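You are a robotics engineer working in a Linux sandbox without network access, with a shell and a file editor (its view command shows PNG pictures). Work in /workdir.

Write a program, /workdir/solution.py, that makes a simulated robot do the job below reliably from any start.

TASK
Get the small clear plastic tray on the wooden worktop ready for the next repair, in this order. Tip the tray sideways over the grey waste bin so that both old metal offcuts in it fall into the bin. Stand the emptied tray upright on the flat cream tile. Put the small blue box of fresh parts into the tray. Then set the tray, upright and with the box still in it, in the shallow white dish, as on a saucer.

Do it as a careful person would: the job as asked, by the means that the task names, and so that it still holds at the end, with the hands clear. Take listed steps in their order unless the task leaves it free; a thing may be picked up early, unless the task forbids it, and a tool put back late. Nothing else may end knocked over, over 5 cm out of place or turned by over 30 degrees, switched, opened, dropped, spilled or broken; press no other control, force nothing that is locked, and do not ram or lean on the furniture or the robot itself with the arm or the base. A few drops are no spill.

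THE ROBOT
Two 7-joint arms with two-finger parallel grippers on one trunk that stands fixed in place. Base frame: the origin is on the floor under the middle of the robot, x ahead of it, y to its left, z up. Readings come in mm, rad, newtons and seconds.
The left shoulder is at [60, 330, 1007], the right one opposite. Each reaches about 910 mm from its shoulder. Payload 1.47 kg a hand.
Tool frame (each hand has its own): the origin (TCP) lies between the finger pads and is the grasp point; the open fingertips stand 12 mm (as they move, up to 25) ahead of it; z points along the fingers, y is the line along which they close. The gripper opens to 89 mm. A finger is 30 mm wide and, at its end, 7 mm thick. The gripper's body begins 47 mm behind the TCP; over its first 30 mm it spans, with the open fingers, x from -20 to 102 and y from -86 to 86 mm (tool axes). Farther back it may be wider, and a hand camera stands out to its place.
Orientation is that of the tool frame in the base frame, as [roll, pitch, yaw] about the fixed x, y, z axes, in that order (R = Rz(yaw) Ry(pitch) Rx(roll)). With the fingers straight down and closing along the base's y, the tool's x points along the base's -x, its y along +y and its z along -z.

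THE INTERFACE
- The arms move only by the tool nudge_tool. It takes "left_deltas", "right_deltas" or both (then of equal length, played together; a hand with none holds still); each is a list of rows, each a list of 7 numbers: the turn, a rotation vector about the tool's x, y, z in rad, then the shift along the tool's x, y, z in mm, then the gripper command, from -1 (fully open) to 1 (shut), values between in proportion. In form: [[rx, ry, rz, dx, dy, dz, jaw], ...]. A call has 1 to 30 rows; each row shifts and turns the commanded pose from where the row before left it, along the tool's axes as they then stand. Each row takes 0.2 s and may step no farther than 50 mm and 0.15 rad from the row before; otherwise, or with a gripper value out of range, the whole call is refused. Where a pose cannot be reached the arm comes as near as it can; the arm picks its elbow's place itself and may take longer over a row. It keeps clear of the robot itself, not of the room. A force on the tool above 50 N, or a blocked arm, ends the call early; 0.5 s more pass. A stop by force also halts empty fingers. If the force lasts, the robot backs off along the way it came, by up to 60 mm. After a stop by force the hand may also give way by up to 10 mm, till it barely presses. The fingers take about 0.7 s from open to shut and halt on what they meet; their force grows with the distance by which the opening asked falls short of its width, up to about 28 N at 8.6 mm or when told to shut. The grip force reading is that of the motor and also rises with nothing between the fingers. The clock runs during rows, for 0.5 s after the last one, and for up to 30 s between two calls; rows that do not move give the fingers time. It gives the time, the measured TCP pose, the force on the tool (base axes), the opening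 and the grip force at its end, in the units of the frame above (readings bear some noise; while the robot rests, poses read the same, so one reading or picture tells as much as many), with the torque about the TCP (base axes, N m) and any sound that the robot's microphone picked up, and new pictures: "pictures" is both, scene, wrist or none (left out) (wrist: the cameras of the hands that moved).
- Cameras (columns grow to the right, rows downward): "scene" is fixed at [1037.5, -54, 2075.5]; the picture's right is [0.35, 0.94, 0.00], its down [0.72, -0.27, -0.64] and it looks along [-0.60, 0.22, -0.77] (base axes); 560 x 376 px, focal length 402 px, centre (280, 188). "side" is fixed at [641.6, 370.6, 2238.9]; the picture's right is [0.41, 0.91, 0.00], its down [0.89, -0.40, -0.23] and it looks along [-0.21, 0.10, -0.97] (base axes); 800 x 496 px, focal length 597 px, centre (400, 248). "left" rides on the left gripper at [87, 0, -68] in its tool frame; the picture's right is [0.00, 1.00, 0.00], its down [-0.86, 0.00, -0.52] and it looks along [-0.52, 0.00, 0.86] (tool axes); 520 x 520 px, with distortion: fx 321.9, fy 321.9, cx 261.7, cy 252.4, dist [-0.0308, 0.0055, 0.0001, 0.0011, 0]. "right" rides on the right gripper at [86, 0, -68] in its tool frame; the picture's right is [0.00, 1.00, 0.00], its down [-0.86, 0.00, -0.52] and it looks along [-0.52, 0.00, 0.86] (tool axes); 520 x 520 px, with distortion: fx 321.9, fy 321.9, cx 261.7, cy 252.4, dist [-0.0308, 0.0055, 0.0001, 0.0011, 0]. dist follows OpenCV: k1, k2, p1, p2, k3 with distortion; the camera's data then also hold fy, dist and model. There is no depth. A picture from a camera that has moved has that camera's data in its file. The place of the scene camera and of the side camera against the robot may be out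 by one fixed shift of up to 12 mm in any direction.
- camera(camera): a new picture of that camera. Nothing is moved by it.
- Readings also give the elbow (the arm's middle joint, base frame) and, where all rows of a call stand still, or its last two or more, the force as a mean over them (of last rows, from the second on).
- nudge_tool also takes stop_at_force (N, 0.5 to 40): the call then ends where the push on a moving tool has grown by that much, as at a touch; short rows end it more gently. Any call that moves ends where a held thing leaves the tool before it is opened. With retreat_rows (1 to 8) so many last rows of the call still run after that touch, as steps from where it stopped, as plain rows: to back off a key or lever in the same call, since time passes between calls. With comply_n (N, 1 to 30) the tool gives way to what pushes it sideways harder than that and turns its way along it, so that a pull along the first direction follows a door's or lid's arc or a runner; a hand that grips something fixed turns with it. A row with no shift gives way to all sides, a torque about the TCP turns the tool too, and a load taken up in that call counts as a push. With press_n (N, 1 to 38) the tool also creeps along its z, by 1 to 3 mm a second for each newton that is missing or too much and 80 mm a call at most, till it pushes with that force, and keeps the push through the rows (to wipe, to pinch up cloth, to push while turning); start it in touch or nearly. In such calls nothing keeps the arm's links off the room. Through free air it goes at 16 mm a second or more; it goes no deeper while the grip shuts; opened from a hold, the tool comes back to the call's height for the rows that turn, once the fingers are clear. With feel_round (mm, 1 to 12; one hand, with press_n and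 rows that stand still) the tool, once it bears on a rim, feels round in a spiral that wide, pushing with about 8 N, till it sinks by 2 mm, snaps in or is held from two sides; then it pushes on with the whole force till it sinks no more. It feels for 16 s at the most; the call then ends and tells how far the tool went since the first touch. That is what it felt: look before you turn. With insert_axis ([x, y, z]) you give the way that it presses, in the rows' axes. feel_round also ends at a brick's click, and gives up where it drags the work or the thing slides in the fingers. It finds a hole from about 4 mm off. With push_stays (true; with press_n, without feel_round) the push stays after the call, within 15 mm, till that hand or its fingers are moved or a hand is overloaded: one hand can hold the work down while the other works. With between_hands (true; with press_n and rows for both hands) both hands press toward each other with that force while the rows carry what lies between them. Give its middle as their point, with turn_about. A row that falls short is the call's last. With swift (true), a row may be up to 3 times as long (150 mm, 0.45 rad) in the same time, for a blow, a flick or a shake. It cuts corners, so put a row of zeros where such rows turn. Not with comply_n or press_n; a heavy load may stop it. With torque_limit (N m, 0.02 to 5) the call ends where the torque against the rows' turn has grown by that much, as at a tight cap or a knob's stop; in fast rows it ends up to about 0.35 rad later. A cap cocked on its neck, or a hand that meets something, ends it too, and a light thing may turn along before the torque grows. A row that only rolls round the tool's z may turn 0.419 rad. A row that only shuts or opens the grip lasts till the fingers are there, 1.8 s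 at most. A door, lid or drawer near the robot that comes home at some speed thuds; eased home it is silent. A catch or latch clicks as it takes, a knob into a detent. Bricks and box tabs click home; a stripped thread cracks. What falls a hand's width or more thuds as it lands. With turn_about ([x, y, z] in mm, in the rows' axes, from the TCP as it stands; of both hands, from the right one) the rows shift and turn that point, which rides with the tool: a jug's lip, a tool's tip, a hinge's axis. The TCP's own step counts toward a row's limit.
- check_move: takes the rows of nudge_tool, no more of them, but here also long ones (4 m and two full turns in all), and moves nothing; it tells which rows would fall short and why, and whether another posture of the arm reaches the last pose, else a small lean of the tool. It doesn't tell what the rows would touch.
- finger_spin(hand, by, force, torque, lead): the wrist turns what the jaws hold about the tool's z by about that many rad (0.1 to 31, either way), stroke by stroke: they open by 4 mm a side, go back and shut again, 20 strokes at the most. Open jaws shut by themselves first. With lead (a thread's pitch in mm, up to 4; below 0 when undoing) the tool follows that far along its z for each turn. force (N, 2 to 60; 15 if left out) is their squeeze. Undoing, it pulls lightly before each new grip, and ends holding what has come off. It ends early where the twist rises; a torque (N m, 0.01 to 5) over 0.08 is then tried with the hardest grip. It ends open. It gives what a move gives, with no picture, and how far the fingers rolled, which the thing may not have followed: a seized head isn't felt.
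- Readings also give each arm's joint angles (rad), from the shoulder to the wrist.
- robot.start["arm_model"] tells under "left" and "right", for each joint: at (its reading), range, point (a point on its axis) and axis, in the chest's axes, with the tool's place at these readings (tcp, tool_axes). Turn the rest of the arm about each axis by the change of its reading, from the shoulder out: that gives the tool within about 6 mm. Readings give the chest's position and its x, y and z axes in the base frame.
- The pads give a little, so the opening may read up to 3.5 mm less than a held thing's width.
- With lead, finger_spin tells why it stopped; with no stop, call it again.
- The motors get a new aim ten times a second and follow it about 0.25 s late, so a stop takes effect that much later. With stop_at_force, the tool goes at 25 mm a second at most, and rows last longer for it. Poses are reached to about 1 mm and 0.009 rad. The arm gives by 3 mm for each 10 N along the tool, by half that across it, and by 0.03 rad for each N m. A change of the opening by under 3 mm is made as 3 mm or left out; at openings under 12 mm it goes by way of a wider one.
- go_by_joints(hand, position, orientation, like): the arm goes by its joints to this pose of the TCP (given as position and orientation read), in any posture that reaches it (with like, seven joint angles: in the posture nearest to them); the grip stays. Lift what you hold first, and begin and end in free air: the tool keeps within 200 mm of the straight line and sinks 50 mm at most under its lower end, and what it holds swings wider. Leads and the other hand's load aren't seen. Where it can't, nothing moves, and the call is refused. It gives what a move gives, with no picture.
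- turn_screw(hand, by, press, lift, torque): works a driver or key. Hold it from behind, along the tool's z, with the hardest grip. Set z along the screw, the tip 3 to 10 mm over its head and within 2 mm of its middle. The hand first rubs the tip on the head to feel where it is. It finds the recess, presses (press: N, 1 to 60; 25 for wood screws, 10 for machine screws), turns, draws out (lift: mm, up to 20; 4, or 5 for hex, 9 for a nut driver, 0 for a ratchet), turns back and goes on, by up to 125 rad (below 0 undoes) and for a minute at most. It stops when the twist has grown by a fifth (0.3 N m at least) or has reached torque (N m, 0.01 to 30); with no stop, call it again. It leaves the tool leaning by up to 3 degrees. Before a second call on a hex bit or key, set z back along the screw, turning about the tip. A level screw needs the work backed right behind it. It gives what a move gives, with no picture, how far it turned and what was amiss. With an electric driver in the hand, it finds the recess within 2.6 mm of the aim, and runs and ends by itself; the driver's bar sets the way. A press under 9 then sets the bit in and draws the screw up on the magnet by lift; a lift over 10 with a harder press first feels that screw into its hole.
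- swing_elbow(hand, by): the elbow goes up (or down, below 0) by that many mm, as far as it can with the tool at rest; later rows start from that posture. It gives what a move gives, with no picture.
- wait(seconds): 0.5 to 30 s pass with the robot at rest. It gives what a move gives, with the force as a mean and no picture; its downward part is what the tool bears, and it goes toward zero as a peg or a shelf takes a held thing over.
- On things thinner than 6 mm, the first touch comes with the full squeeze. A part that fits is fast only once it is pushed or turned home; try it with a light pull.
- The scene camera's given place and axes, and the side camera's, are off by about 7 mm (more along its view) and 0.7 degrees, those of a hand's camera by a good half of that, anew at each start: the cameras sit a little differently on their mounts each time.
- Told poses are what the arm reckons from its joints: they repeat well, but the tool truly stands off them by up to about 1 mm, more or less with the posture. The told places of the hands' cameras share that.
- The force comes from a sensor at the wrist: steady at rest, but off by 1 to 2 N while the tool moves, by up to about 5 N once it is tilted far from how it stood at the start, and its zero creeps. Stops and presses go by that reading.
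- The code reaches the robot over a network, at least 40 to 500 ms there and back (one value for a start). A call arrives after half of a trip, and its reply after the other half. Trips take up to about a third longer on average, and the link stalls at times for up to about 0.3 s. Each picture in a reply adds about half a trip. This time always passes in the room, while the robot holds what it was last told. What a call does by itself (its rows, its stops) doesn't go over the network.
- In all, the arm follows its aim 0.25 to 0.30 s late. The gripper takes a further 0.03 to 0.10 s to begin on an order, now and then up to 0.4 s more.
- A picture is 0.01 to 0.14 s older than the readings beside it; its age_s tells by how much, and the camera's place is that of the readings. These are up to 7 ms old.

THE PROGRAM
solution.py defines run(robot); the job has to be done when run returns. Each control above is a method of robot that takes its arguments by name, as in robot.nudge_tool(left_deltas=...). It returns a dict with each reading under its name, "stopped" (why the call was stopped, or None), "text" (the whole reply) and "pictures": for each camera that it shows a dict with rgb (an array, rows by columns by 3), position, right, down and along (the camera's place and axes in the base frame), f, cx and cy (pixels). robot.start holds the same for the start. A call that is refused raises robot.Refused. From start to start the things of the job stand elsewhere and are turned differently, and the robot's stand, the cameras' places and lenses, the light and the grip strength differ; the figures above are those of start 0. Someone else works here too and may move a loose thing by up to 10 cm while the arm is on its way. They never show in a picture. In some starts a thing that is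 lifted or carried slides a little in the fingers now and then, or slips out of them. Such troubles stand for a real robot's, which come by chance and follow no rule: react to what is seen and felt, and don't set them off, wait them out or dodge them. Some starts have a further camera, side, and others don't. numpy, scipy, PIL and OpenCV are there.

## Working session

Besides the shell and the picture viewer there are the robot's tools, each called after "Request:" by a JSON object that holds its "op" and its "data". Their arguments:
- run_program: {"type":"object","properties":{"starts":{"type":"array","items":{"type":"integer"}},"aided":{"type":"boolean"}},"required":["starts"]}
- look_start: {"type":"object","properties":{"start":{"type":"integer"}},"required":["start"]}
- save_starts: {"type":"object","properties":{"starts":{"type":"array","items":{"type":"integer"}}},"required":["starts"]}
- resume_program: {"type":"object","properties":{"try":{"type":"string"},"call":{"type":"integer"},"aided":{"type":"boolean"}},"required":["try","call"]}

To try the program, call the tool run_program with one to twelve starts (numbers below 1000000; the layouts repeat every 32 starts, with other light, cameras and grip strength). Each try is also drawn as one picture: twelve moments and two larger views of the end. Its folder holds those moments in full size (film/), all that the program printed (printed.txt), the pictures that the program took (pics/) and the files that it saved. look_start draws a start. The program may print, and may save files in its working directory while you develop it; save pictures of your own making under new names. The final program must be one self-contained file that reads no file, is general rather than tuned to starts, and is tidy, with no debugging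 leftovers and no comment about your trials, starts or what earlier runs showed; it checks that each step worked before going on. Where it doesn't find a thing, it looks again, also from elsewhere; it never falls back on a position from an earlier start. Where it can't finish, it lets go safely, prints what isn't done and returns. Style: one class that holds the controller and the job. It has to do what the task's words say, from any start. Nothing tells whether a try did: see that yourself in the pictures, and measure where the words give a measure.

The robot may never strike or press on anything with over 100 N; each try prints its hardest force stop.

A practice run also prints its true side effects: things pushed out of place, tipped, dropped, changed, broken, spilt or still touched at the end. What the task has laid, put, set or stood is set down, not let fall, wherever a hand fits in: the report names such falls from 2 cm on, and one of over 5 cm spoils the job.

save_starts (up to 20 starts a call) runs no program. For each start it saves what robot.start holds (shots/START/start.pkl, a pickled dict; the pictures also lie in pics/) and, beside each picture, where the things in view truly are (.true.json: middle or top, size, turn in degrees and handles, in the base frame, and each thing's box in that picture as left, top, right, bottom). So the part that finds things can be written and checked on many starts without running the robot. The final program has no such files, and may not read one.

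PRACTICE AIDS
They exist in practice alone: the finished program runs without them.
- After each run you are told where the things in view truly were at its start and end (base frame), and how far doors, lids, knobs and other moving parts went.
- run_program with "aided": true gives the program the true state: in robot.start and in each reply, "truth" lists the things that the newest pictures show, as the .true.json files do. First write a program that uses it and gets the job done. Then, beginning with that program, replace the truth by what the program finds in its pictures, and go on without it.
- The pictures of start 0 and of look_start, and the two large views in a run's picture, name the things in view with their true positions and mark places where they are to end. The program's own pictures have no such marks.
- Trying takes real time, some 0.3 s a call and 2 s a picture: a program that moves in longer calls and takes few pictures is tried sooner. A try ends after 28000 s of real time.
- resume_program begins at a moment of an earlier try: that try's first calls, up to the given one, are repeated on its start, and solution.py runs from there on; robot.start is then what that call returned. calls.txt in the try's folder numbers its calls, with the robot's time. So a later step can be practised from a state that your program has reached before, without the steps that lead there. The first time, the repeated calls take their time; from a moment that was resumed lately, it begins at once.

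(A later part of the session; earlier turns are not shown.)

View /workdir/view/m.png

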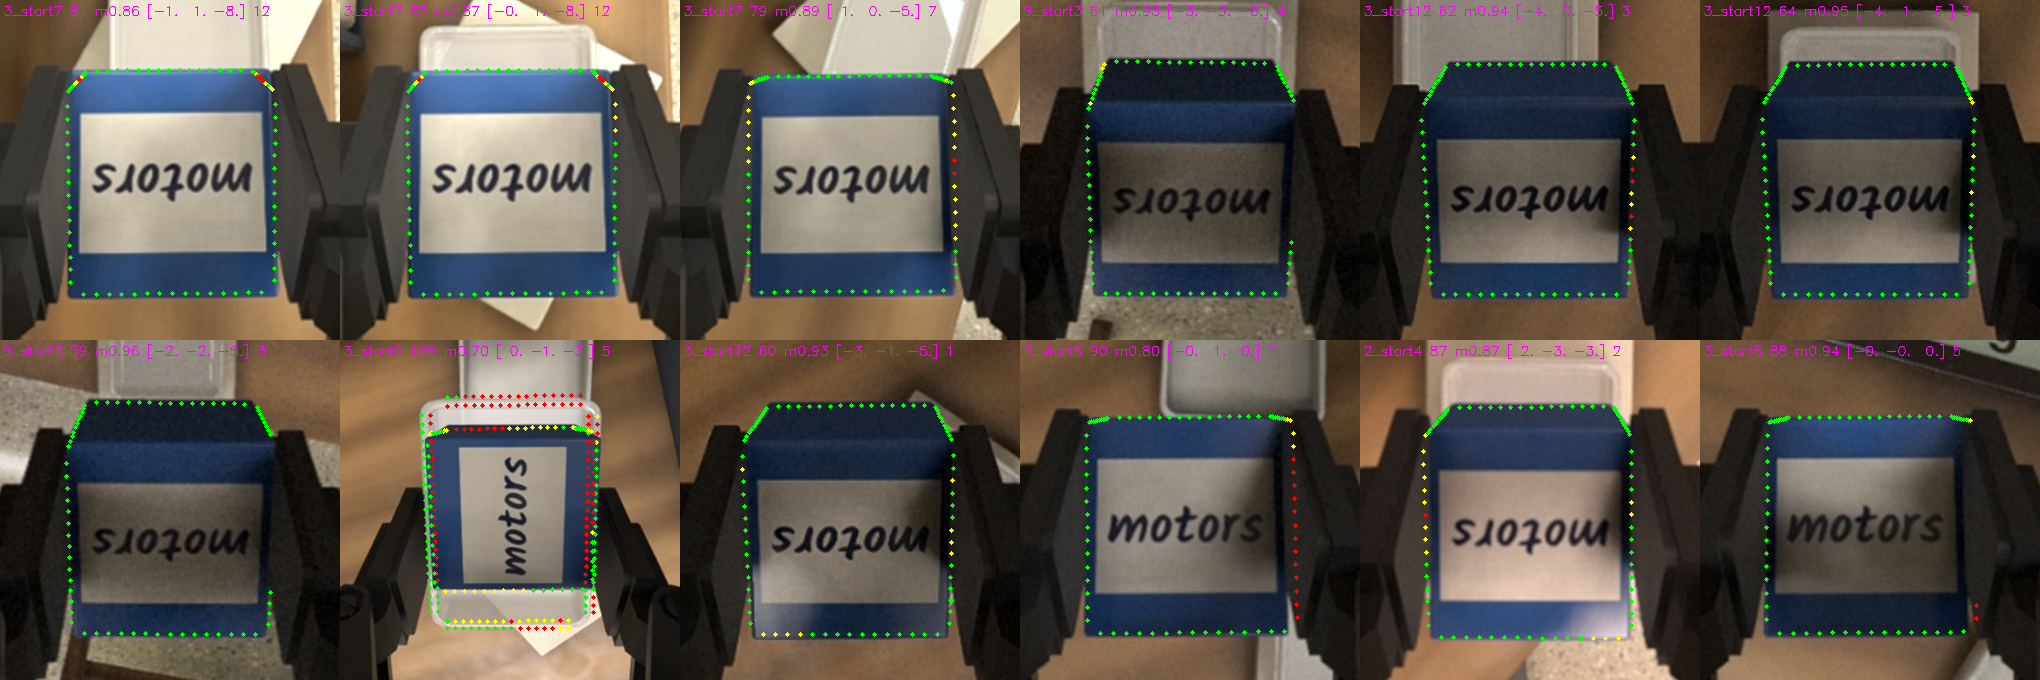

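```bash
cd /workdir; wc -l src/*.py dev/*.py; cat src/10_head.py src/20_arm.py
```

```text
  179 src/10_head.py
  500 src/20_arm.py
  212 src/30_see.py
  139 src/32_find.py
   60 src/40_steps.py
  223 src/50_job.py
   37 src/55_look.py
  152 src/60_run.py
   34 dev/aid.py
   63 dev/base.py
   34 dev/e1.py
   36 dev/e2.py
 1669 total
"""Empty the parts tray into the bin, stand it on the tile, put the box in it and set it in the dish.

Lengths are in mm and angles in rad. A pose is a 4 x 4 matrix. A thing's own frame lies in the
middle of its foot, with x along its longer side and z upward.
"""
import itertools
from types import SimpleNamespace

import cv2
import numpy as np
from scipy.spatial.transform import Rotation

HANDS = ("left", "right")
OTHER = {"left": "right", "right": "left"}
UP = np.array([0.0, 0.0, 1.0])

# The things of the job: outer sizes, and the wall, floor and corner radius of the two that are hollow.
SIZE = {"dish": (110, 80, 16), "tile": (100, 76, 12), "tray": (85, 60, 18), "box": (47, 47, 34)}
HOLLOW = ("tray", "dish")
WALL, FLOOR, CORNER = 3.0, 4.0, 6.0
# Heights are known better than places, so the fingers may pass this much nearer to a level surface.
SKIM = 1.5
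BIN_HEIGHT, BIN_FOOT, BIN_RIM = 270.0, 95.0, 120.0

# The workbench, as lower and upper corners in its own frame: from the front corner of the
# worktop, x along the front edge and y toward the wall.
WORKTOP_Z = 895.0
WORK_MIDDLE = np.array([420.0, 180.0, 0.0])
FURNITURE = {
    "worktop": ((0, 0, -30), (1500, 620, 0)),
    "cupboard": ((0, 0, -895), (1500, 620, -30)),
    "wall": ((-1500, 620, -895), (1500, 700, 1500)),
    "shelf": ((0, 360, 400), (1500, 620, 427)),
    "stock": ((180, 385, 427), (1500, 620, 485)),
    "cabinet": ((581, 117, 0), (1090, 300, 230)),
    "handles": ((612, 85, 0), (1060, 117, 205)),
}
# Other things on the worktop are mapped in cells of this size, and taken to be this high.
CELL, CLUTTER_HEIGHT = 4, 26.0
# The robot's own plate, mast and head, in the base frame.
STAND = (((-130, -450, 600), (150, 450, 750)), ((-100, -40, 750), (-20, 40, 1480)), ((-140, -90, 1450), (60, 90, 1700)))


# ---------------------------------------------------------------------------------- geometry

def pose(position=(0, 0, 0), turn=(0, 0, 0)):
    """Poses from positions and rotation vectors; both may be stacked."""
    position, turn = np.broadcast_arrays(np.asarray(position, float), np.asarray(turn, float))
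    result = np.zeros(position.shape[:-1] + (4, 4))
    turns = Rotation.from_rotvec(turn.reshape(-1, 3).copy()).as_matrix()
    result[..., :3, :3] = turns.reshape(position.shape + (3,))
    result[..., :3, 3] = position
    result[..., 3, 3] = 1
    return result


def upright(position, yaw):
    return pose(position, np.multiply.outer(yaw, UP))


def inverse(frame):
    return np.linalg.inv(frame)


def transform(frame, points):
    return np.asarray(points, float) @ np.swapaxes(frame[..., :3, :3], -1, -2) + frame[..., None, :3, 3]


def shifted(frame, offset):
    return pose(offset) @ frame


def turned(frame, turn):
    """The pose turned about its own origin by a rotation vector in base axes."""
    result = pose(turn=turn) @ frame
    result[..., :3, 3] = frame[..., :3, 3]
    return result


def yaw_of(frame):
    return np.arctan2(frame[..., 1, 0], frame[..., 0, 0])


def lean_of(frame):
    return np.arccos(np.clip(frame[..., 2, 2], -1, 1))


def wrap(angle, period=2 * np.pi):
    return (angle + period / 2) % period - period / 2


def length(vectors):
    return np.linalg.norm(vectors, axis=-1)


def difference(start, end):
    """The shift and the rotation vector, in base axes, that lead from one pose to another."""
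    turn = end[..., :3, :3] @ np.swapaxes(start[..., :3, :3], -1, -2)
    vector = Rotation.from_matrix(turn.reshape(-1, 3, 3)).as_rotvec().reshape(turn.shape[:-1])
    return end[..., :3, 3] - start[..., :3, 3], vector


def partway(start, end, share):
    shift, turn = difference(start, end)
    return shifted(turned(start, share * turn), share * shift)


def near(first, second, shift, turn):
    offset, vector = difference(first, second)
    return length(offset) < shift and length(vector) < turn


def grid(*axes):
    return np.stack(np.meshgrid(*axes, indexing="ij"), -1).reshape(-1, len(axes))


def solid(frame, low, high, kind="block"):
    """A block, an open-topped block ("hollow") or the bin's cone ("bin"), between two corners."""
    low, high = np.asarray(low, float), np.asarray(high, float)
    centre = frame @ pose((low + high) / 2)
    return SimpleNamespace(frame=centre, back=inverse(centre), half=(high - low) / 2, kind=kind)


def thing_solid(name, frame):
    if name == "bin":
        return solid(frame, (-BIN_RIM, -BIN_RIM, 0), (BIN_RIM, BIN_RIM, BIN_HEIGHT), "bin")
    x, y, z = SIZE[name]
    return solid(frame, (-x / 2, -y / 2, 0), (x / 2, y / 2, z), "hollow" if name in HOLLOW else "block")


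def distance(solids, points):
    """The distance of each point from the nearest solid; negative within one."""
    flat = np.ascontiguousarray(np.reshape(points, (-1, 3)).T, np.float32)
    nearest = np.full(flat.shape[1], 1e4, np.float32)
    for body in solids:
        back, half = body.back.astype(np.float32), body.half.astype(np.float32)
        local = back[:3, :3] @ flat + back[:3, 3:]
        beyond = np.abs(local) - half[:, None]
        if body.kind == "map":
            cells = np.clip(local[:2] / CELL + 0.5, 0, np.array(body.field.shape)[:, None] - 1).astype(int)
            beyond = np.stack([body.field[cells[0], cells[1]], beyond[2]])
        if body.kind == "bin":
            flare = np.clip(local[2] / half[2] + 1, 0, 2) * (BIN_RIM - BIN_FOOT) / 2
            beyond = np.stack([np.abs(np.hypot(local[0], local[1]) - BIN_FOOT - flare + 5) - 5, beyond[2]])
        gap = np.sqrt((np.maximum(beyond, 0) ** 2).sum(0)) + np.minimum(beyond.max(0), 0)
        if body.kind == "hollow":
            above_floor = local[2] + half[2] - FLOOR + SKIM
            from_wall = np.hypot(np.maximum(-beyond[:2].max(0) - WALL, 0), np.maximum(beyond[2], 0))
            inside = beyond[:2].max(0) < -WALL
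            gap = np.where(inside, np.minimum(above_floor, from_wall), gap)
        np.minimum(nearest, gap, out=nearest)
    return nearest.reshape(np.shape(points)[:-1])


def entry(low, high, start, rays):
    """How far along each ray it enters the block between two corners; infinite where it misses."""
    enter, leave = 0, np.inf
    for axis in range(3):
        rate = 1 / (rays[..., axis] + 1e-9)
        first, second = (low[axis] - start[..., axis]) * rate, (high[axis] - start[..., axis]) * rate
        enter, leave = np.maximum(enter, np.minimum(first, second)), np.minimum(leave, np.maximum(first, second))
    return np.where(enter < leave, enter, np.inf)


def hidden(solids, eye, points):
    """Which points a solid hides from the eye."""
    result = np.zeros(np.shape(points)[:-1], bool)
    for body in solids:
        start = transform(body.back, [eye])[0]
        rays = transform(body.back, points) - start
        if body.kind == "bin":
            for share in np.linspace(0, 1, 12):
                along = ((2 * share - 1) * body.half[2] - start[2]) / (rays[..., 2] + 1e-9)
                radius = length(start[:2] + along[..., None] * rays[..., :2])
                result |= (radius < BIN_FOOT + share * (BIN_RIM - BIN_FOOT) + 5) & (along > 0) & (along < 0.99)
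        else:
            result |= entry(-body.half, body.half, start, rays) < 1 - 2 / length(rays)
    return result


# ----------------------------------------------------------------------------- arm and hand

GAP_OPEN = 88.8
# Chains of spheres over the right arm's links, from the shoulder with all joints at zero:
# (joint that carries it, radius, points). The left arm is its mirror image.
LINKS = (
    (0, 52, ((0, 0, -200), (0, 0, 0))),
    (1, 45, ((0, 75, 0), (0, 75, 110), (0, 0, 110), (0, 0, 180))),
    (2, 44, ((20, 15, 230), (52, 35, 293), (52, -60, 293))),
    (3, 44, ((15, -70, 335), (-25, -72, 378), (-25, 0, 378), (-25, 0, 480))),
    (4, 39, ((-25, -25, 515), (-25, -55, 560), (-25, -52, 635))),
    (5, 41, ((-25, 15, 635), (-101, 0, 632), (-101, 0, 700))),
    (5, 38, ((-60, 3, 655), (-60, 3, 656))),
    (5, 25, ((-118, 0, 618), (-118, 0, 619))),
)
# Spheres (x, y, z, radius) over the hand's body and camera, in the tool frame.
PALM = np.array([(90, 0, -78, 21), (60, 0, -103, 9), (-37, 0, -89, 22), (-37, 0, -107, 22), (0, 0, -165, 39),
                 (5, 0, -69, 25)] + [(x, side * y, z, radius) for side in (-1, 1) for x, y, z, radius in (
                     (5, 27, -70, 25), (-10, 40, -57, 10), (20, 40, -57, 10), (2, 18, -100, 33),
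                     (0, 11, -133, 37), (0, 45, -158, 12))], float)
# Spheres over a finger, from the middle of its pad's end.
FINGER = np.array([(x, 3.5, -3, 3.5) for x in (-12, 0, 12)]
                  + [(x, 6, z, 6) for x in (-9.5, 9.5) for z in (-14, -26, -38)] + [(0, 6, -50, 13)], float)
# Joint ranges narrower than the arm's own keep it off the stretched and the folded postures.
EASY_LOW = np.array([-2.9, -1.6, -2.9, 0.35, -2.9, -1.3, -2.9])
EASY_HIGH = np.array([2.9, 1.6, 2.9, 2.52, 2.9, 2.7, 2.9])


def fingertip(gap):
    """How far the fingertips stand ahead of the TCP: the fingers swing on 55 mm links."""
    return np.sqrt(55 ** 2 - (gap / 2 - 9) ** 2) - 30


def hand_spheres(gaps):
    gaps = np.asarray(gaps, float)
    finger = FINGER + np.column_stack([0 * gaps, gaps / 2, fingertip(gaps), 0 * gaps])[:, None]
    known = (0, 13, 45, 71, 89)
    knuckle = np.column_stack([0 * gaps, np.interp(gaps, known, (43, 50, 62, 71, 76)),
                               np.interp(gaps, known, (-43, -44, -48, -57, -65)), 0 * gaps + 10])[:, None]
    finger = np.concatenate([finger, knuckle, (knuckle + finger[:, -1:]) / 2], 1)
    return np.concatenate([np.tile(PALM, (len(gaps), 1, 1)), finger, finger * (1, -1, 1, 1)], 1)


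def hand_solids(tool, gap):
    """Blocks around what the hand's camera sees of the hand."""
    tip, blocks = fingertip(gap), [((-20, -55, -150), (31, 55, -45))]
    for low, high in (((-16.5, gap / 2 - 1, tip - 50), (16.5, gap / 2 + 14, tip + 1.5)),
                      ((-14, gap / 2 - 6, -85), (14, gap / 2 + 45, tip - 40))):
        blocks += [(low, high), ((low[0], -high[1], low[2]), (high[0], -low[1], high[2]))]
    return [solid(tool, *block) for block in blocks]


def tool_pose(reading, hand):
    return pose(reading[hand + "_position"], Rotation.from_euler("xyz", reading[hand + "_orientation"]).as_rotvec())


def camera_pose(picture):
    axes = np.column_stack([picture["right"], picture["down"], picture["along"]])
    return pose(picture["position"], Rotation.from_matrix(axes).as_rotvec())


def make_arm(start, hand):
    """The arm's joint axes, tool and body spheres in the base frame, with all joints at zero."""
    model = start["arm_model"][hand]
    chest = pose(start["chest position"])
    chest[:3, :3] = np.transpose(start["chest axes"])
    axes = np.array(model["axis"]) @ chest[:3, :3].T
    arm = SimpleNamespace(hand=hand, axes=axes / length(axes)[:, None], points=transform(chest, model["point"]))
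    undo = link_poses(arm, -np.array([model["at"]]))[0]
    arm.axes = (undo[:, :3, :3] @ arm.axes[..., None])[..., 0]
    arm.points = transform(undo, arm.points[:, None])[:, 0]
    tool_turn = Rotation.from_matrix(np.transpose(model["tool_axes"])).as_rotvec()
    arm.tool = undo[6] @ chest @ pose(model["tcp"], tool_turn)
    mirror = (1, -1 if hand == "left" else 1, 1)
    spheres = []
    for joint, radius, chain in LINKS:
        chain = np.array(chain) * mirror + arm.points[0]
        spheres.append((joint, *chain[0], radius))
        for first, last in zip(chain, chain[1:]):
            count = int(round(length(last - first) / 42))
            spheres += [(joint, *point, radius) for point in np.linspace(first, last, count + 1)[1:]]
    spheres = np.array(spheres)
    arm.carrier, arm.centres, arm.radii = spheres[:, 0].astype(int), spheres[:, 1:4], spheres[:, 4]
    arm.rest = np.array(start[hand + "_joint angles"])
    arm.camera = inverse(tool_pose(start, hand)) @ camera_pose(start["pictures"][hand])
    return arm


def link_poses(arm, joints):
    links = np.zeros((len(joints), 7, 4, 4))
    cross = np.cross(np.eye(3), arm.axes[:, None])
    sine, cosine = np.sin(joints)[..., None, None], np.cos(joints)[..., None, None]
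    links[..., :3, :3] = np.eye(3) + sine * cross + (1 - cosine) * (cross @ cross)
    links[..., :3, 3] = arm.points - (links[..., :3, :3] * arm.points[:, None]).sum(-1)
    links[..., 3, 3] = 1
    for joint in range(1, 7):
        links[:, joint] = links[:, joint - 1] @ links[:, joint]
    return links


def arm_centres(arm, links):
    return np.concatenate([transform(links[:, joint], arm.centres[arm.carrier == joint]) for joint in range(6)], 1)


def same_posture(arm, first, second):
    centres = arm_centres(arm, link_poses(arm, np.array([first, second])))
    return length(centres[0] - centres[1]).max() < 25 and np.abs(first - second)[4:].max() < 0.5


def solve_joints(arm, goals, joints, rounds):
    """Least joint motion toward the tool poses, as the arm itself moves; and which were reached."""
    for last in np.arange(rounds + 1) == rounds:
        links = link_poses(arm, joints)
        tools = links[:, 6] @ arm.tool
        twist = np.cross(tools[:, :3, :3], goals[..., :3, :3], axis=-2).sum(-1) / 2
        error = np.concatenate([(goals[..., :3, 3] - tools[:, :3, 3]) / 300, twist], 1)
        if last:
            facing = (tools[:, :3, :3] * goals[..., :3, :3]).sum((1, 2)) > 2
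            return joints, facing & (length(error) < 0.004)
        axes = (links[..., :3, :3] * arm.axes[:, None]).sum(-1)
        pivots = (links[..., :3, :3] * arm.points[:, None]).sum(-1) + links[..., :3, 3]
        columns = np.concatenate([np.cross(axes, tools[:, None, :3, 3] - pivots) / 300, axes], 2)
        damping = np.eye(6) * (1e-4 + 0.02 * length(error) ** 2)[:, None, None]
        step = (columns @ np.linalg.solve(np.swapaxes(columns, 1, 2) @ columns + damping, error[..., None]))[..., 0]
        step *= np.minimum(1, 0.5 / (np.abs(step).max(1, keepdims=True) + 1e-9))
        joints = np.clip(joints + step, EASY_LOW, EASY_HIGH)


def rows_through(start, goals, step):
    """Rows without their gripper command that lead through the poses, starting and ending gently."""
    poses = np.array([start, *goals])
    shifts, turns = difference(poses[:-1], poses[1:])
    marks = np.concatenate([[0], np.cumsum(np.maximum(length(shifts), 300 * length(turns)) / step + 1e-6)])
    speeds = np.ones(int(marks[-1]) + 2)
    speeds[[0, -1]] = 0.5
    places = np.concatenate([[0], np.cumsum(speeds)]) * marks[-1] / speeds.sum()
    legs = np.clip(np.searchsorted(marks, places) - 1, 0, len(goals) - 1)
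    shares = ((places - marks[legs]) / np.diff(marks)[legs])[:, None]
    poses = shifted(turned(poses[legs], shares * turns[legs]), shares * shifts[legs])
    shifts, turns = difference(np.eye(4), inverse(poses[:-1]) @ poses[1:])
< truncated lines 335-427 >
...tres[:, moving]) - arm.radii[moving] for solids in (world.tall, world.low))
    palm = np.vstack([PALM[:6], (0, 0, -10, 60)])
    others = arm.carrier <= 3
    own = length(transform(tools, palm[:, :3])[:, :, None] - centres[:, None, others]) - palm[:, 3:] - arm.radii[others]
    camera = length(transform(tools, palm[:1, :3]) - centres[:, arm.carrier == 4]) - palm[0, 3] - 39
    return np.minimum.reduce([tall.min(1), 1.5 * low.min(1), own.min((1, 2)) - 15, camera.min(1),
                              hand_room(world, tools, gaps, grips, held)])


def strain(joints, space):
    """What it costs to stand so near to obstacles and to the ends of the joints' ranges."""
    slack = np.minimum(joints - EASY_LOW, EASY_HIGH - joints).min(1)
    return (20 / np.maximum(space, 1)) ** 2 + 1.5 * ramp(slack, 0.35, 0)


def in_range(arm, tools):
    return length(tools[:, :3, 3] - 247 * tools[:, :3, 2] - arm.points[0]) < 720


def find_postures(arm, world, plans, random):
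    """The plans with joints that put the tool at its pose clear of everything, in several postures each."""
    plans = choose(plans, in_range(arm, plans["tool"]))
    plans = choose(plans, hand_room(world, plans["tool"], plans["gap"]) > world.least)
    plans = repeat(plans, min(700 // max(count(plans), 1) + 6, 60))
    seeds = random.normal((0, 0.3, 0, 1.6, 0, 0.7, 0), (0.6, 0.4, 0.6, 0.4, 1.0, 0.8, 1.5), (count(plans), 7))
    toward = plans["tool"][:, :3, 3] - arm.points[0]
    seeds[:, 0] += np.arctan2(toward[:, 1], toward[:, 0]) * arm.axes[0, 2]
    plans["joints"], reached = solve_joints(arm, plans["tool"], np.clip(seeds, EASY_LOW, EASY_HIGH), 22)
    plans = choose(plans, reached)
    space = room(arm, world, plans["joints"], plans["gap"])
    plans["worst"] = strain(plans["joints"], space)
    plans["cost"] = plans["cost"] + plans["worst"] + 0.1 * (plans["joints"][:, [0, 2, 4]] ** 2).sum(1)
    plans["path"] = plans["tool"][:, None]
    return choose(plans, space > world.least)


def follow(arm, world, plans, goals, held=None):
    """The plans that can go on straight to their goal poses, as they stand there.

    What is held should stay over the worktop, where a fall does least harm.
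    """
    goals = np.broadcast_to(goals, plans["tool"].shape)
    shift, turn = difference(plans["tool"], goals)
    steps = np.ceil(np.maximum(length(shift) / 22, length(turn) / 0.1) + 1e-6)
    joints, worst, risk = plans["joints"].copy(), np.zeros(count(plans)), np.zeros(count(plans))
    alive = np.ones(count(plans), bool)
    for step in itertools.count(1):
        on = np.flatnonzero(alive & (steps >= step))
        if not len(on):
            break
        share = (step / steps[on])[:, None]
        tools = shifted(turned(plans["tool"][on], share * turn[on]), share * shift[on])
        moved, reached = solve_joints(arm, tools, joints[on], 3)
        space = room(arm, world, moved, plans["gap"][on], plans["grip"][on], held)
        jump = np.abs(moved - joints[on]).max(1)
        worst[on] = np.maximum(worst[on], strain(moved, space) + 3 * ramp(jump, 0.15, 0.4))
        alive[on], joints[on] = reached & (space > world.least) & (jump < 0.4), moved
        if held:
            x, y, z = transform(inverse(world.bench), tools[:, :3, 3]).T
            risk[on] += 0.25 * ramp(np.minimum(x, y), 45, -15)
    cost = plans["cost"] + np.maximum(worst - plans["worst"], 0) + 0.1 * worst + 0.02 * steps + risk
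    worst = np.maximum(worst, plans["worst"])
    path = np.concatenate([plans["path"], goals[:, None]], 1)
    return choose({**plans, "joints": joints, "tool": goals, "cost": cost, "worst": worst, "path": path}, alive)


def travel(arm, world, plans, key, held):
    """The plans that can reach the poses in their field key, over a point that their first four knobs set."""
    shift, turn = difference(plans["tool"], plans[key])
    knobs = plans["knobs"]
    share = np.clip(0.5 - shift[:, 2:] / 400 + 0.5 * knobs[:, :1], 0, 1)
    offset = share * shift + 110 * knobs[:, 1:4] * np.abs(knobs[:, 1:4])
    offset[:, 2] = np.maximum(shift[:, 2], 0) + 70 * knobs[:, 3] ** 3
    plans = follow(arm, world, plans, shifted(turned(plans["tool"], share * turn), offset), held)
    return follow(arm, world, plans, plans[key], held)


def grips_for(name):
    """Tool poses on a thing, and their gaps.

    The tool leans within the plane of the gripped faces. A thing is taken across its width
    or, if it is hollow, by pinching a wall.
    """
    x, y, _ = SIZE[name]
    holds = []
    for turn in range(4):
        heading, width = turn * np.pi / 2, (y, x)[turn % 2]
        if width < 70:
            holds.append((heading, (width - 46) * np.array([-np.cos(heading), -np.sin(heading)]) * (name in HOLLOW), width, 76, 0))
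        if name in HOLLOW:
            wall = np.array([-np.sin(heading), np.cos(heading)]) * (width - WALL) / 2
            holds += [(heading, side * wall, WALL, 16, 3) for side in (-1, 1)]
    rows = []
    for (heading, place, width, gap, cost), lean in itertools.product(holds, np.radians(np.arange(-20, 71, 10))):
        grip = upright((*place, 0), heading) @ pose(turn=(0, -lean, 0)) @ pose(turn=(np.pi, 0, 0))
        contact = (-15 * np.clip(lean / 0.5, -1, 1), 0, fingertip(width) - 5)
        grip[:2, 3] -= (grip[:3, :3] @ contact)[:2]
        tips = FLOOR + 1.5 if width == WALL else TIPS[name]
        grip[2, 3] = tips + fingertip(width) * np.cos(lean) + 15 * abs(np.sin(lean))
        rows.append((grip, width, gap, cost + (lean - 0.45) ** 2 + (lean < -0.1)))
    grips, widths, gaps, costs = (np.array(column, float) for column in zip(*rows))
    return {"grip": grips, "width": widths, "gap": gaps, "cost": costs}


def twisted(grips, skews, widths):
    """The grips turned about the upright through their fingertips."""
    tips = grips @ pose(np.multiply.outer(fingertip(widths) - 5, UP))
    return turned(tips, np.multiply.outer(skews, UP)) @ inverse(tips) @ grips


def drawn_back(tools, back):
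    return tools @ pose(np.multiply.outer(-back, UP))


def skewed(grips, skews):
    """Each grip at each of these angles to the thing. Closing takes up most of a small angle."""
    grips = repeat(grips, len(skews))
    skews, pinched = np.resize(skews, count(grips)), grips["width"] == WALL
    small = np.abs(skews) < 0.5
    grips["open"] = twisted(grips["grip"], skews, grips["width"])
    grips["grip"] = twisted(grips["grip"], skews * np.where(small, 0.35, 1) * ~pinched, grips["width"])
    grips["gap"] = np.minimum(grips["gap"] + 30 * np.abs(skews), 86)
    grips["cost"], grips["kind"] = grips["cost"] + 8 * np.abs(skews), np.arange(len(skews))
    return choose(grips, small | ~pinched)


def room_to_open(world, tools, widths):
    return np.minimum(hand_room(world, tools, widths), hand_room(world, tools, widths + RELEASE))


def plan_ends(arm, world, plans, spots):
    """Each plan with each of the spots, (pose, cost), at which its hand could let the thing go."""
    plans = repeat(plans, len(spots) * len(DROPS))
    plans["spot"], drops = np.arange(count(plans)) // len(DROPS) % len(spots), np.resize(DROPS, count(plans))
    frames, costs = (np.array(column)[plans["spot"]] for column in zip(*spots))
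    plans["place"], plans["end"] = frames, shifted(frames @ plans["grip"], np.outer(drops, UP))
    fits = in_range(arm, plans["end"])
    fits[fits] = room_to_open(world, plans["end"][fits], plans["width"][fits]) > world.least
    plans["cost"] = plans["cost"] + costs + drops / 5
    return choose(plans, fits & ~((drops > 0) & np.roll(fits, 1)))


def in_sight(arm, tools, points):
    """Which of the points the hand's camera has in its picture, clear of the open fingers."""
    local = transform(inverse(tools), points)
    ahead = transform(inverse(arm.camera), local)
    framed = (np.abs(ahead[..., :2]).max(-1) < 0.7 * ahead[..., 2]) & (length(ahead) < 600)
    return framed & ~hidden(hand_solids(np.eye(4), GAP_OPEN), arm.camera[:3, 3], local)


def plan_reach(arm, world, grips, frame, random):
    """Plans that stand at a grip on the thing. Their path leads back out, to where the approach begins."""
    plans = find_postures(arm, world, {**grips, "tool": frame @ grips["open"]}, random)
    plans = repeat(promising(plans, 150, random), 2)
    plans["gripping"] = plans["joints"]
    plans["origin"], plans["back"] = np.arange(count(plans)) // 2, np.resize((90.0, 25.0), count(plans))
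    plans["cost"] = plans["cost"] - plans["back"] / 100
    plans = follow(arm, world, plans, shifted(plans["tool"], ABOVE * UP))
    plans = follow(arm, world, plans, drawn_back(plans["tool"], plans["back"]))
    plans = cheapest(plans, 150, "origin", 1)
    return {**plans, "origin": np.arange(count(plans))}


def plan_lift(arm, world, reaches, step):
    """The same plans with the thing gripped and lifted."""
    plans = {**reaches, "joints": reaches["gripping"], "tool": reaches["path"][:, 0], "gap": reaches["width"],
             "path": reaches["path"][:, :1]}
    plans = follow(arm, world, plans, shifted(plans["tool"], step.lift * UP))
    return follow(arm, world, plans, shifted(plans["tool"], step.lift / 2 * UP), step.name)


def plan_set_down(arm, world, plans, step, spots, random, budget):
    """The plans that can carry the held thing to one of the spots and lower it there.

    They pause on the way, where the thing leaves the camera a view of its place.
    """
    def attempt(plans):
        plans["look"] = plans["above"] = shifted(plans["place"] @ plans["grip"], step.lift * UP)
        if step.host:
            plans["look"] = shifted(plans["above"], (plans["knobs"][:, 4:] + UP) * (80, 80, 50))
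            points = transform(plans["place"], grid((-45, 0, 45), (-35, 0, 35), [0]))
            eyes = (plans["grip"] @ arm.camera)[:, None, :3, 3]
            rays = transform(plans["grip"] @ inverse(plans["look"]), points) - eyes
            covered = entry((-x / 2, -y / 2, 0), (x / 2, y / 2, z), eyes, rays) < 1
            plans["cost"] = plans["cost"] + 4 * ramp((in_sight(arm, plans["look"], points) & ~covered).mean(1), 0.6, 0)
        plans = travel(arm, world, choose(plans, in_range(arm, plans["look"])), "look", step.name)
        for key in ("above", "end"):
            plans = follow(arm, world, plans, plans[key], step.name)
        return plans

    x, y, z = SIZE[step.name]
    return refine(attempt, promising(plan_ends(arm, world, plans, spots), 2 * budget, random), 7, random, budget)


def plan_pour(arm, world, plans, bin_frame, random, budget):
    """The plans that can bring the tray over the bin, tip it over sideways and right it again.

    Held across its width, it tips toward a corner away from the hand, so that the offcuts fall
    clear of the fingers.
    """
    def attempt(plans):
        grips, pinched = plans["grip"], plans["width"] < 2 * WALL
        roll, first, last, x, y, rise, lift = plans["knobs"][:, 4:].T
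        side = np.where(pinched, -np.sign((grips[:, :2, 3] * grips[:, :2, 1]).sum(1)), np.sign(roll))
        spout = np.arctan2(grips[:, 1, 1], grips[:, 0, 1]) + np.pi / 2 - side * (0.7 + np.abs(roll) * (0.3 + 0.6 * pinched))
        lips = np.column_stack([40 * np.cos(spout), 36 * np.sin(spout), 0 * spout + SIZE["tray"][2]])
        tipped = pose(turn=np.outer(POUR_TILTS, (0, 1, 0))) @ (inverse(upright(lips, spout)) @ grips)[:, None]
        first = bearing + 1.1 * first - yaw_of(tipped[:, 0])
        last = bearing + 1.1 * last - np.arctan2(tipped[:, -1, 1, 2], tipped[:, -1, 0, 2])
        share = POUR_TILTS / POUR_TILTS[-1]
        heights = BIN_HEIGHT + np.outer(65 + 30 * lift, 1 - share) + np.outer(90 + 80 * rise, share)
        places = bin_frame[:3, 3] + 25 * np.column_stack([x, y, 0 * x])[:, None] + heights[..., None] * UP
        plans["pour"] = upright(places, first[:, None] + np.outer(wrap(last - first), share)) @ tipped
        plans["level"], full = plans["pour"][:, 0], plans["pour"][:, -1]
        plans["cost"] = plans["cost"] + rise + 0.3 * np.hypot(x, y)
        plans = choose(plans, in_range(arm, plans["level"]) & in_range(arm, full))
        plans = choose(plans, hand_room(world, plans["pour"][:, -1], plans["gap"], plans["grip"], "tray") > 2 * world.least)
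        plans = travel(arm, world, plans, "level", "tray")
        for stage in (1, 2, 3, 2, 1, 0):
            plans = follow(arm, world, plans, plans["pour"][:, stage], "tray")
        return plans

    bearing = np.arctan2(*(bin_frame[:3, 3] - arm.points[0])[1::-1])
    return refine(attempt, plans, 11, random, budget)


def plan_look(arm, world, points, weights, random):
    """Plans whose camera looks down on the points, cheaper for the weight of those that it shows."""
    number = 250
    aims = pose(random.choice(points, number, p=weights / weights.sum()), random.normal(0, 0.3, (number, 3)) * (1, 1, 0))
    cameras = aims @ upright((0, 0, 0), random.uniform(-np.pi, np.pi, number)) @ pose(turn=(np.pi - 0.2, 0, 0))
    tools = drawn_back(cameras, random.uniform(280, 480, number)) @ inverse(arm.camera)
    plans = find_postures(arm, world, {"tool": tools, "gap": np.full(number, GAP_OPEN), "cost": np.zeros(number)}, random)
    plans = promising(plans, 100, random)
    plans["shown"] = in_sight(arm, plans["tool"], points)
    for shown, camera in zip(plans["shown"], plans["tool"] @ arm.camera):
        shown &= ~hidden(world.tall, camera[:3, 3], points)
    plans["cost"] = plans["cost"] - 20 * plans["shown"] @ weights / weights.sum()
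    return cheapest(plans, 1)


def plan_route(arm, world, start, goal, gap, random):
    """Postures that lead from start to goal by straight moves of the joints, or None."""
    def rate(first, last):
        first, last = np.broadcast_arrays(first, last)
        postures = np.linspace(first, last, 24, axis=1).reshape(-1, 7)
        space = room(arm, world, postures, np.full(len(postures), gap)).reshape(len(first), -1)
        cost = np.abs(last - first) @ (1, 1, 0.5, 0.7, 0.3, 0.3, 0.15) + ((30 / np.maximum(space, 1)) ** 2).mean(1)
        return np.where(space.min(1) > least, cost, np.inf)

    least = min(2 * world.least, room(arm, world, np.array([start, goal]), np.full(2, gap)).min() - 2)
    if rate(start[None], goal[None])[0] < np.inf:
        return [goal]
    vias = start + np.clip(random.uniform(-0.3, 1.3, (500, 1)), 0, 1) * (goal - start)
    vias += random.normal((0, -1, 0, 0, 0, 0, 0), 1.2, vias.shape) * random.uniform(0.1, 0.5, (len(vias), 1))
    vias = np.clip(vias, EASY_LOW, EASY_HIGH)
    vias = vias[room(arm, world, vias, np.full(len(vias), gap)) > 3 * world.least][:250]
    if not len(vias):
        return None
    out, home = rate(start, vias), rate(vias, goal)
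    if (out + home).min() < np.inf:
        return [vias[(out + home).argmin()], goal]
    first, second = grid(np.argsort(out)[:20], np.argsort(home)[:20]).T
    total = out[first] + rate(vias[first], vias[second]) + home[second]
    best = total.argmin()
    return [vias[first[best]], vias[second[best]], goal] if total[best] < np.inf else None
```

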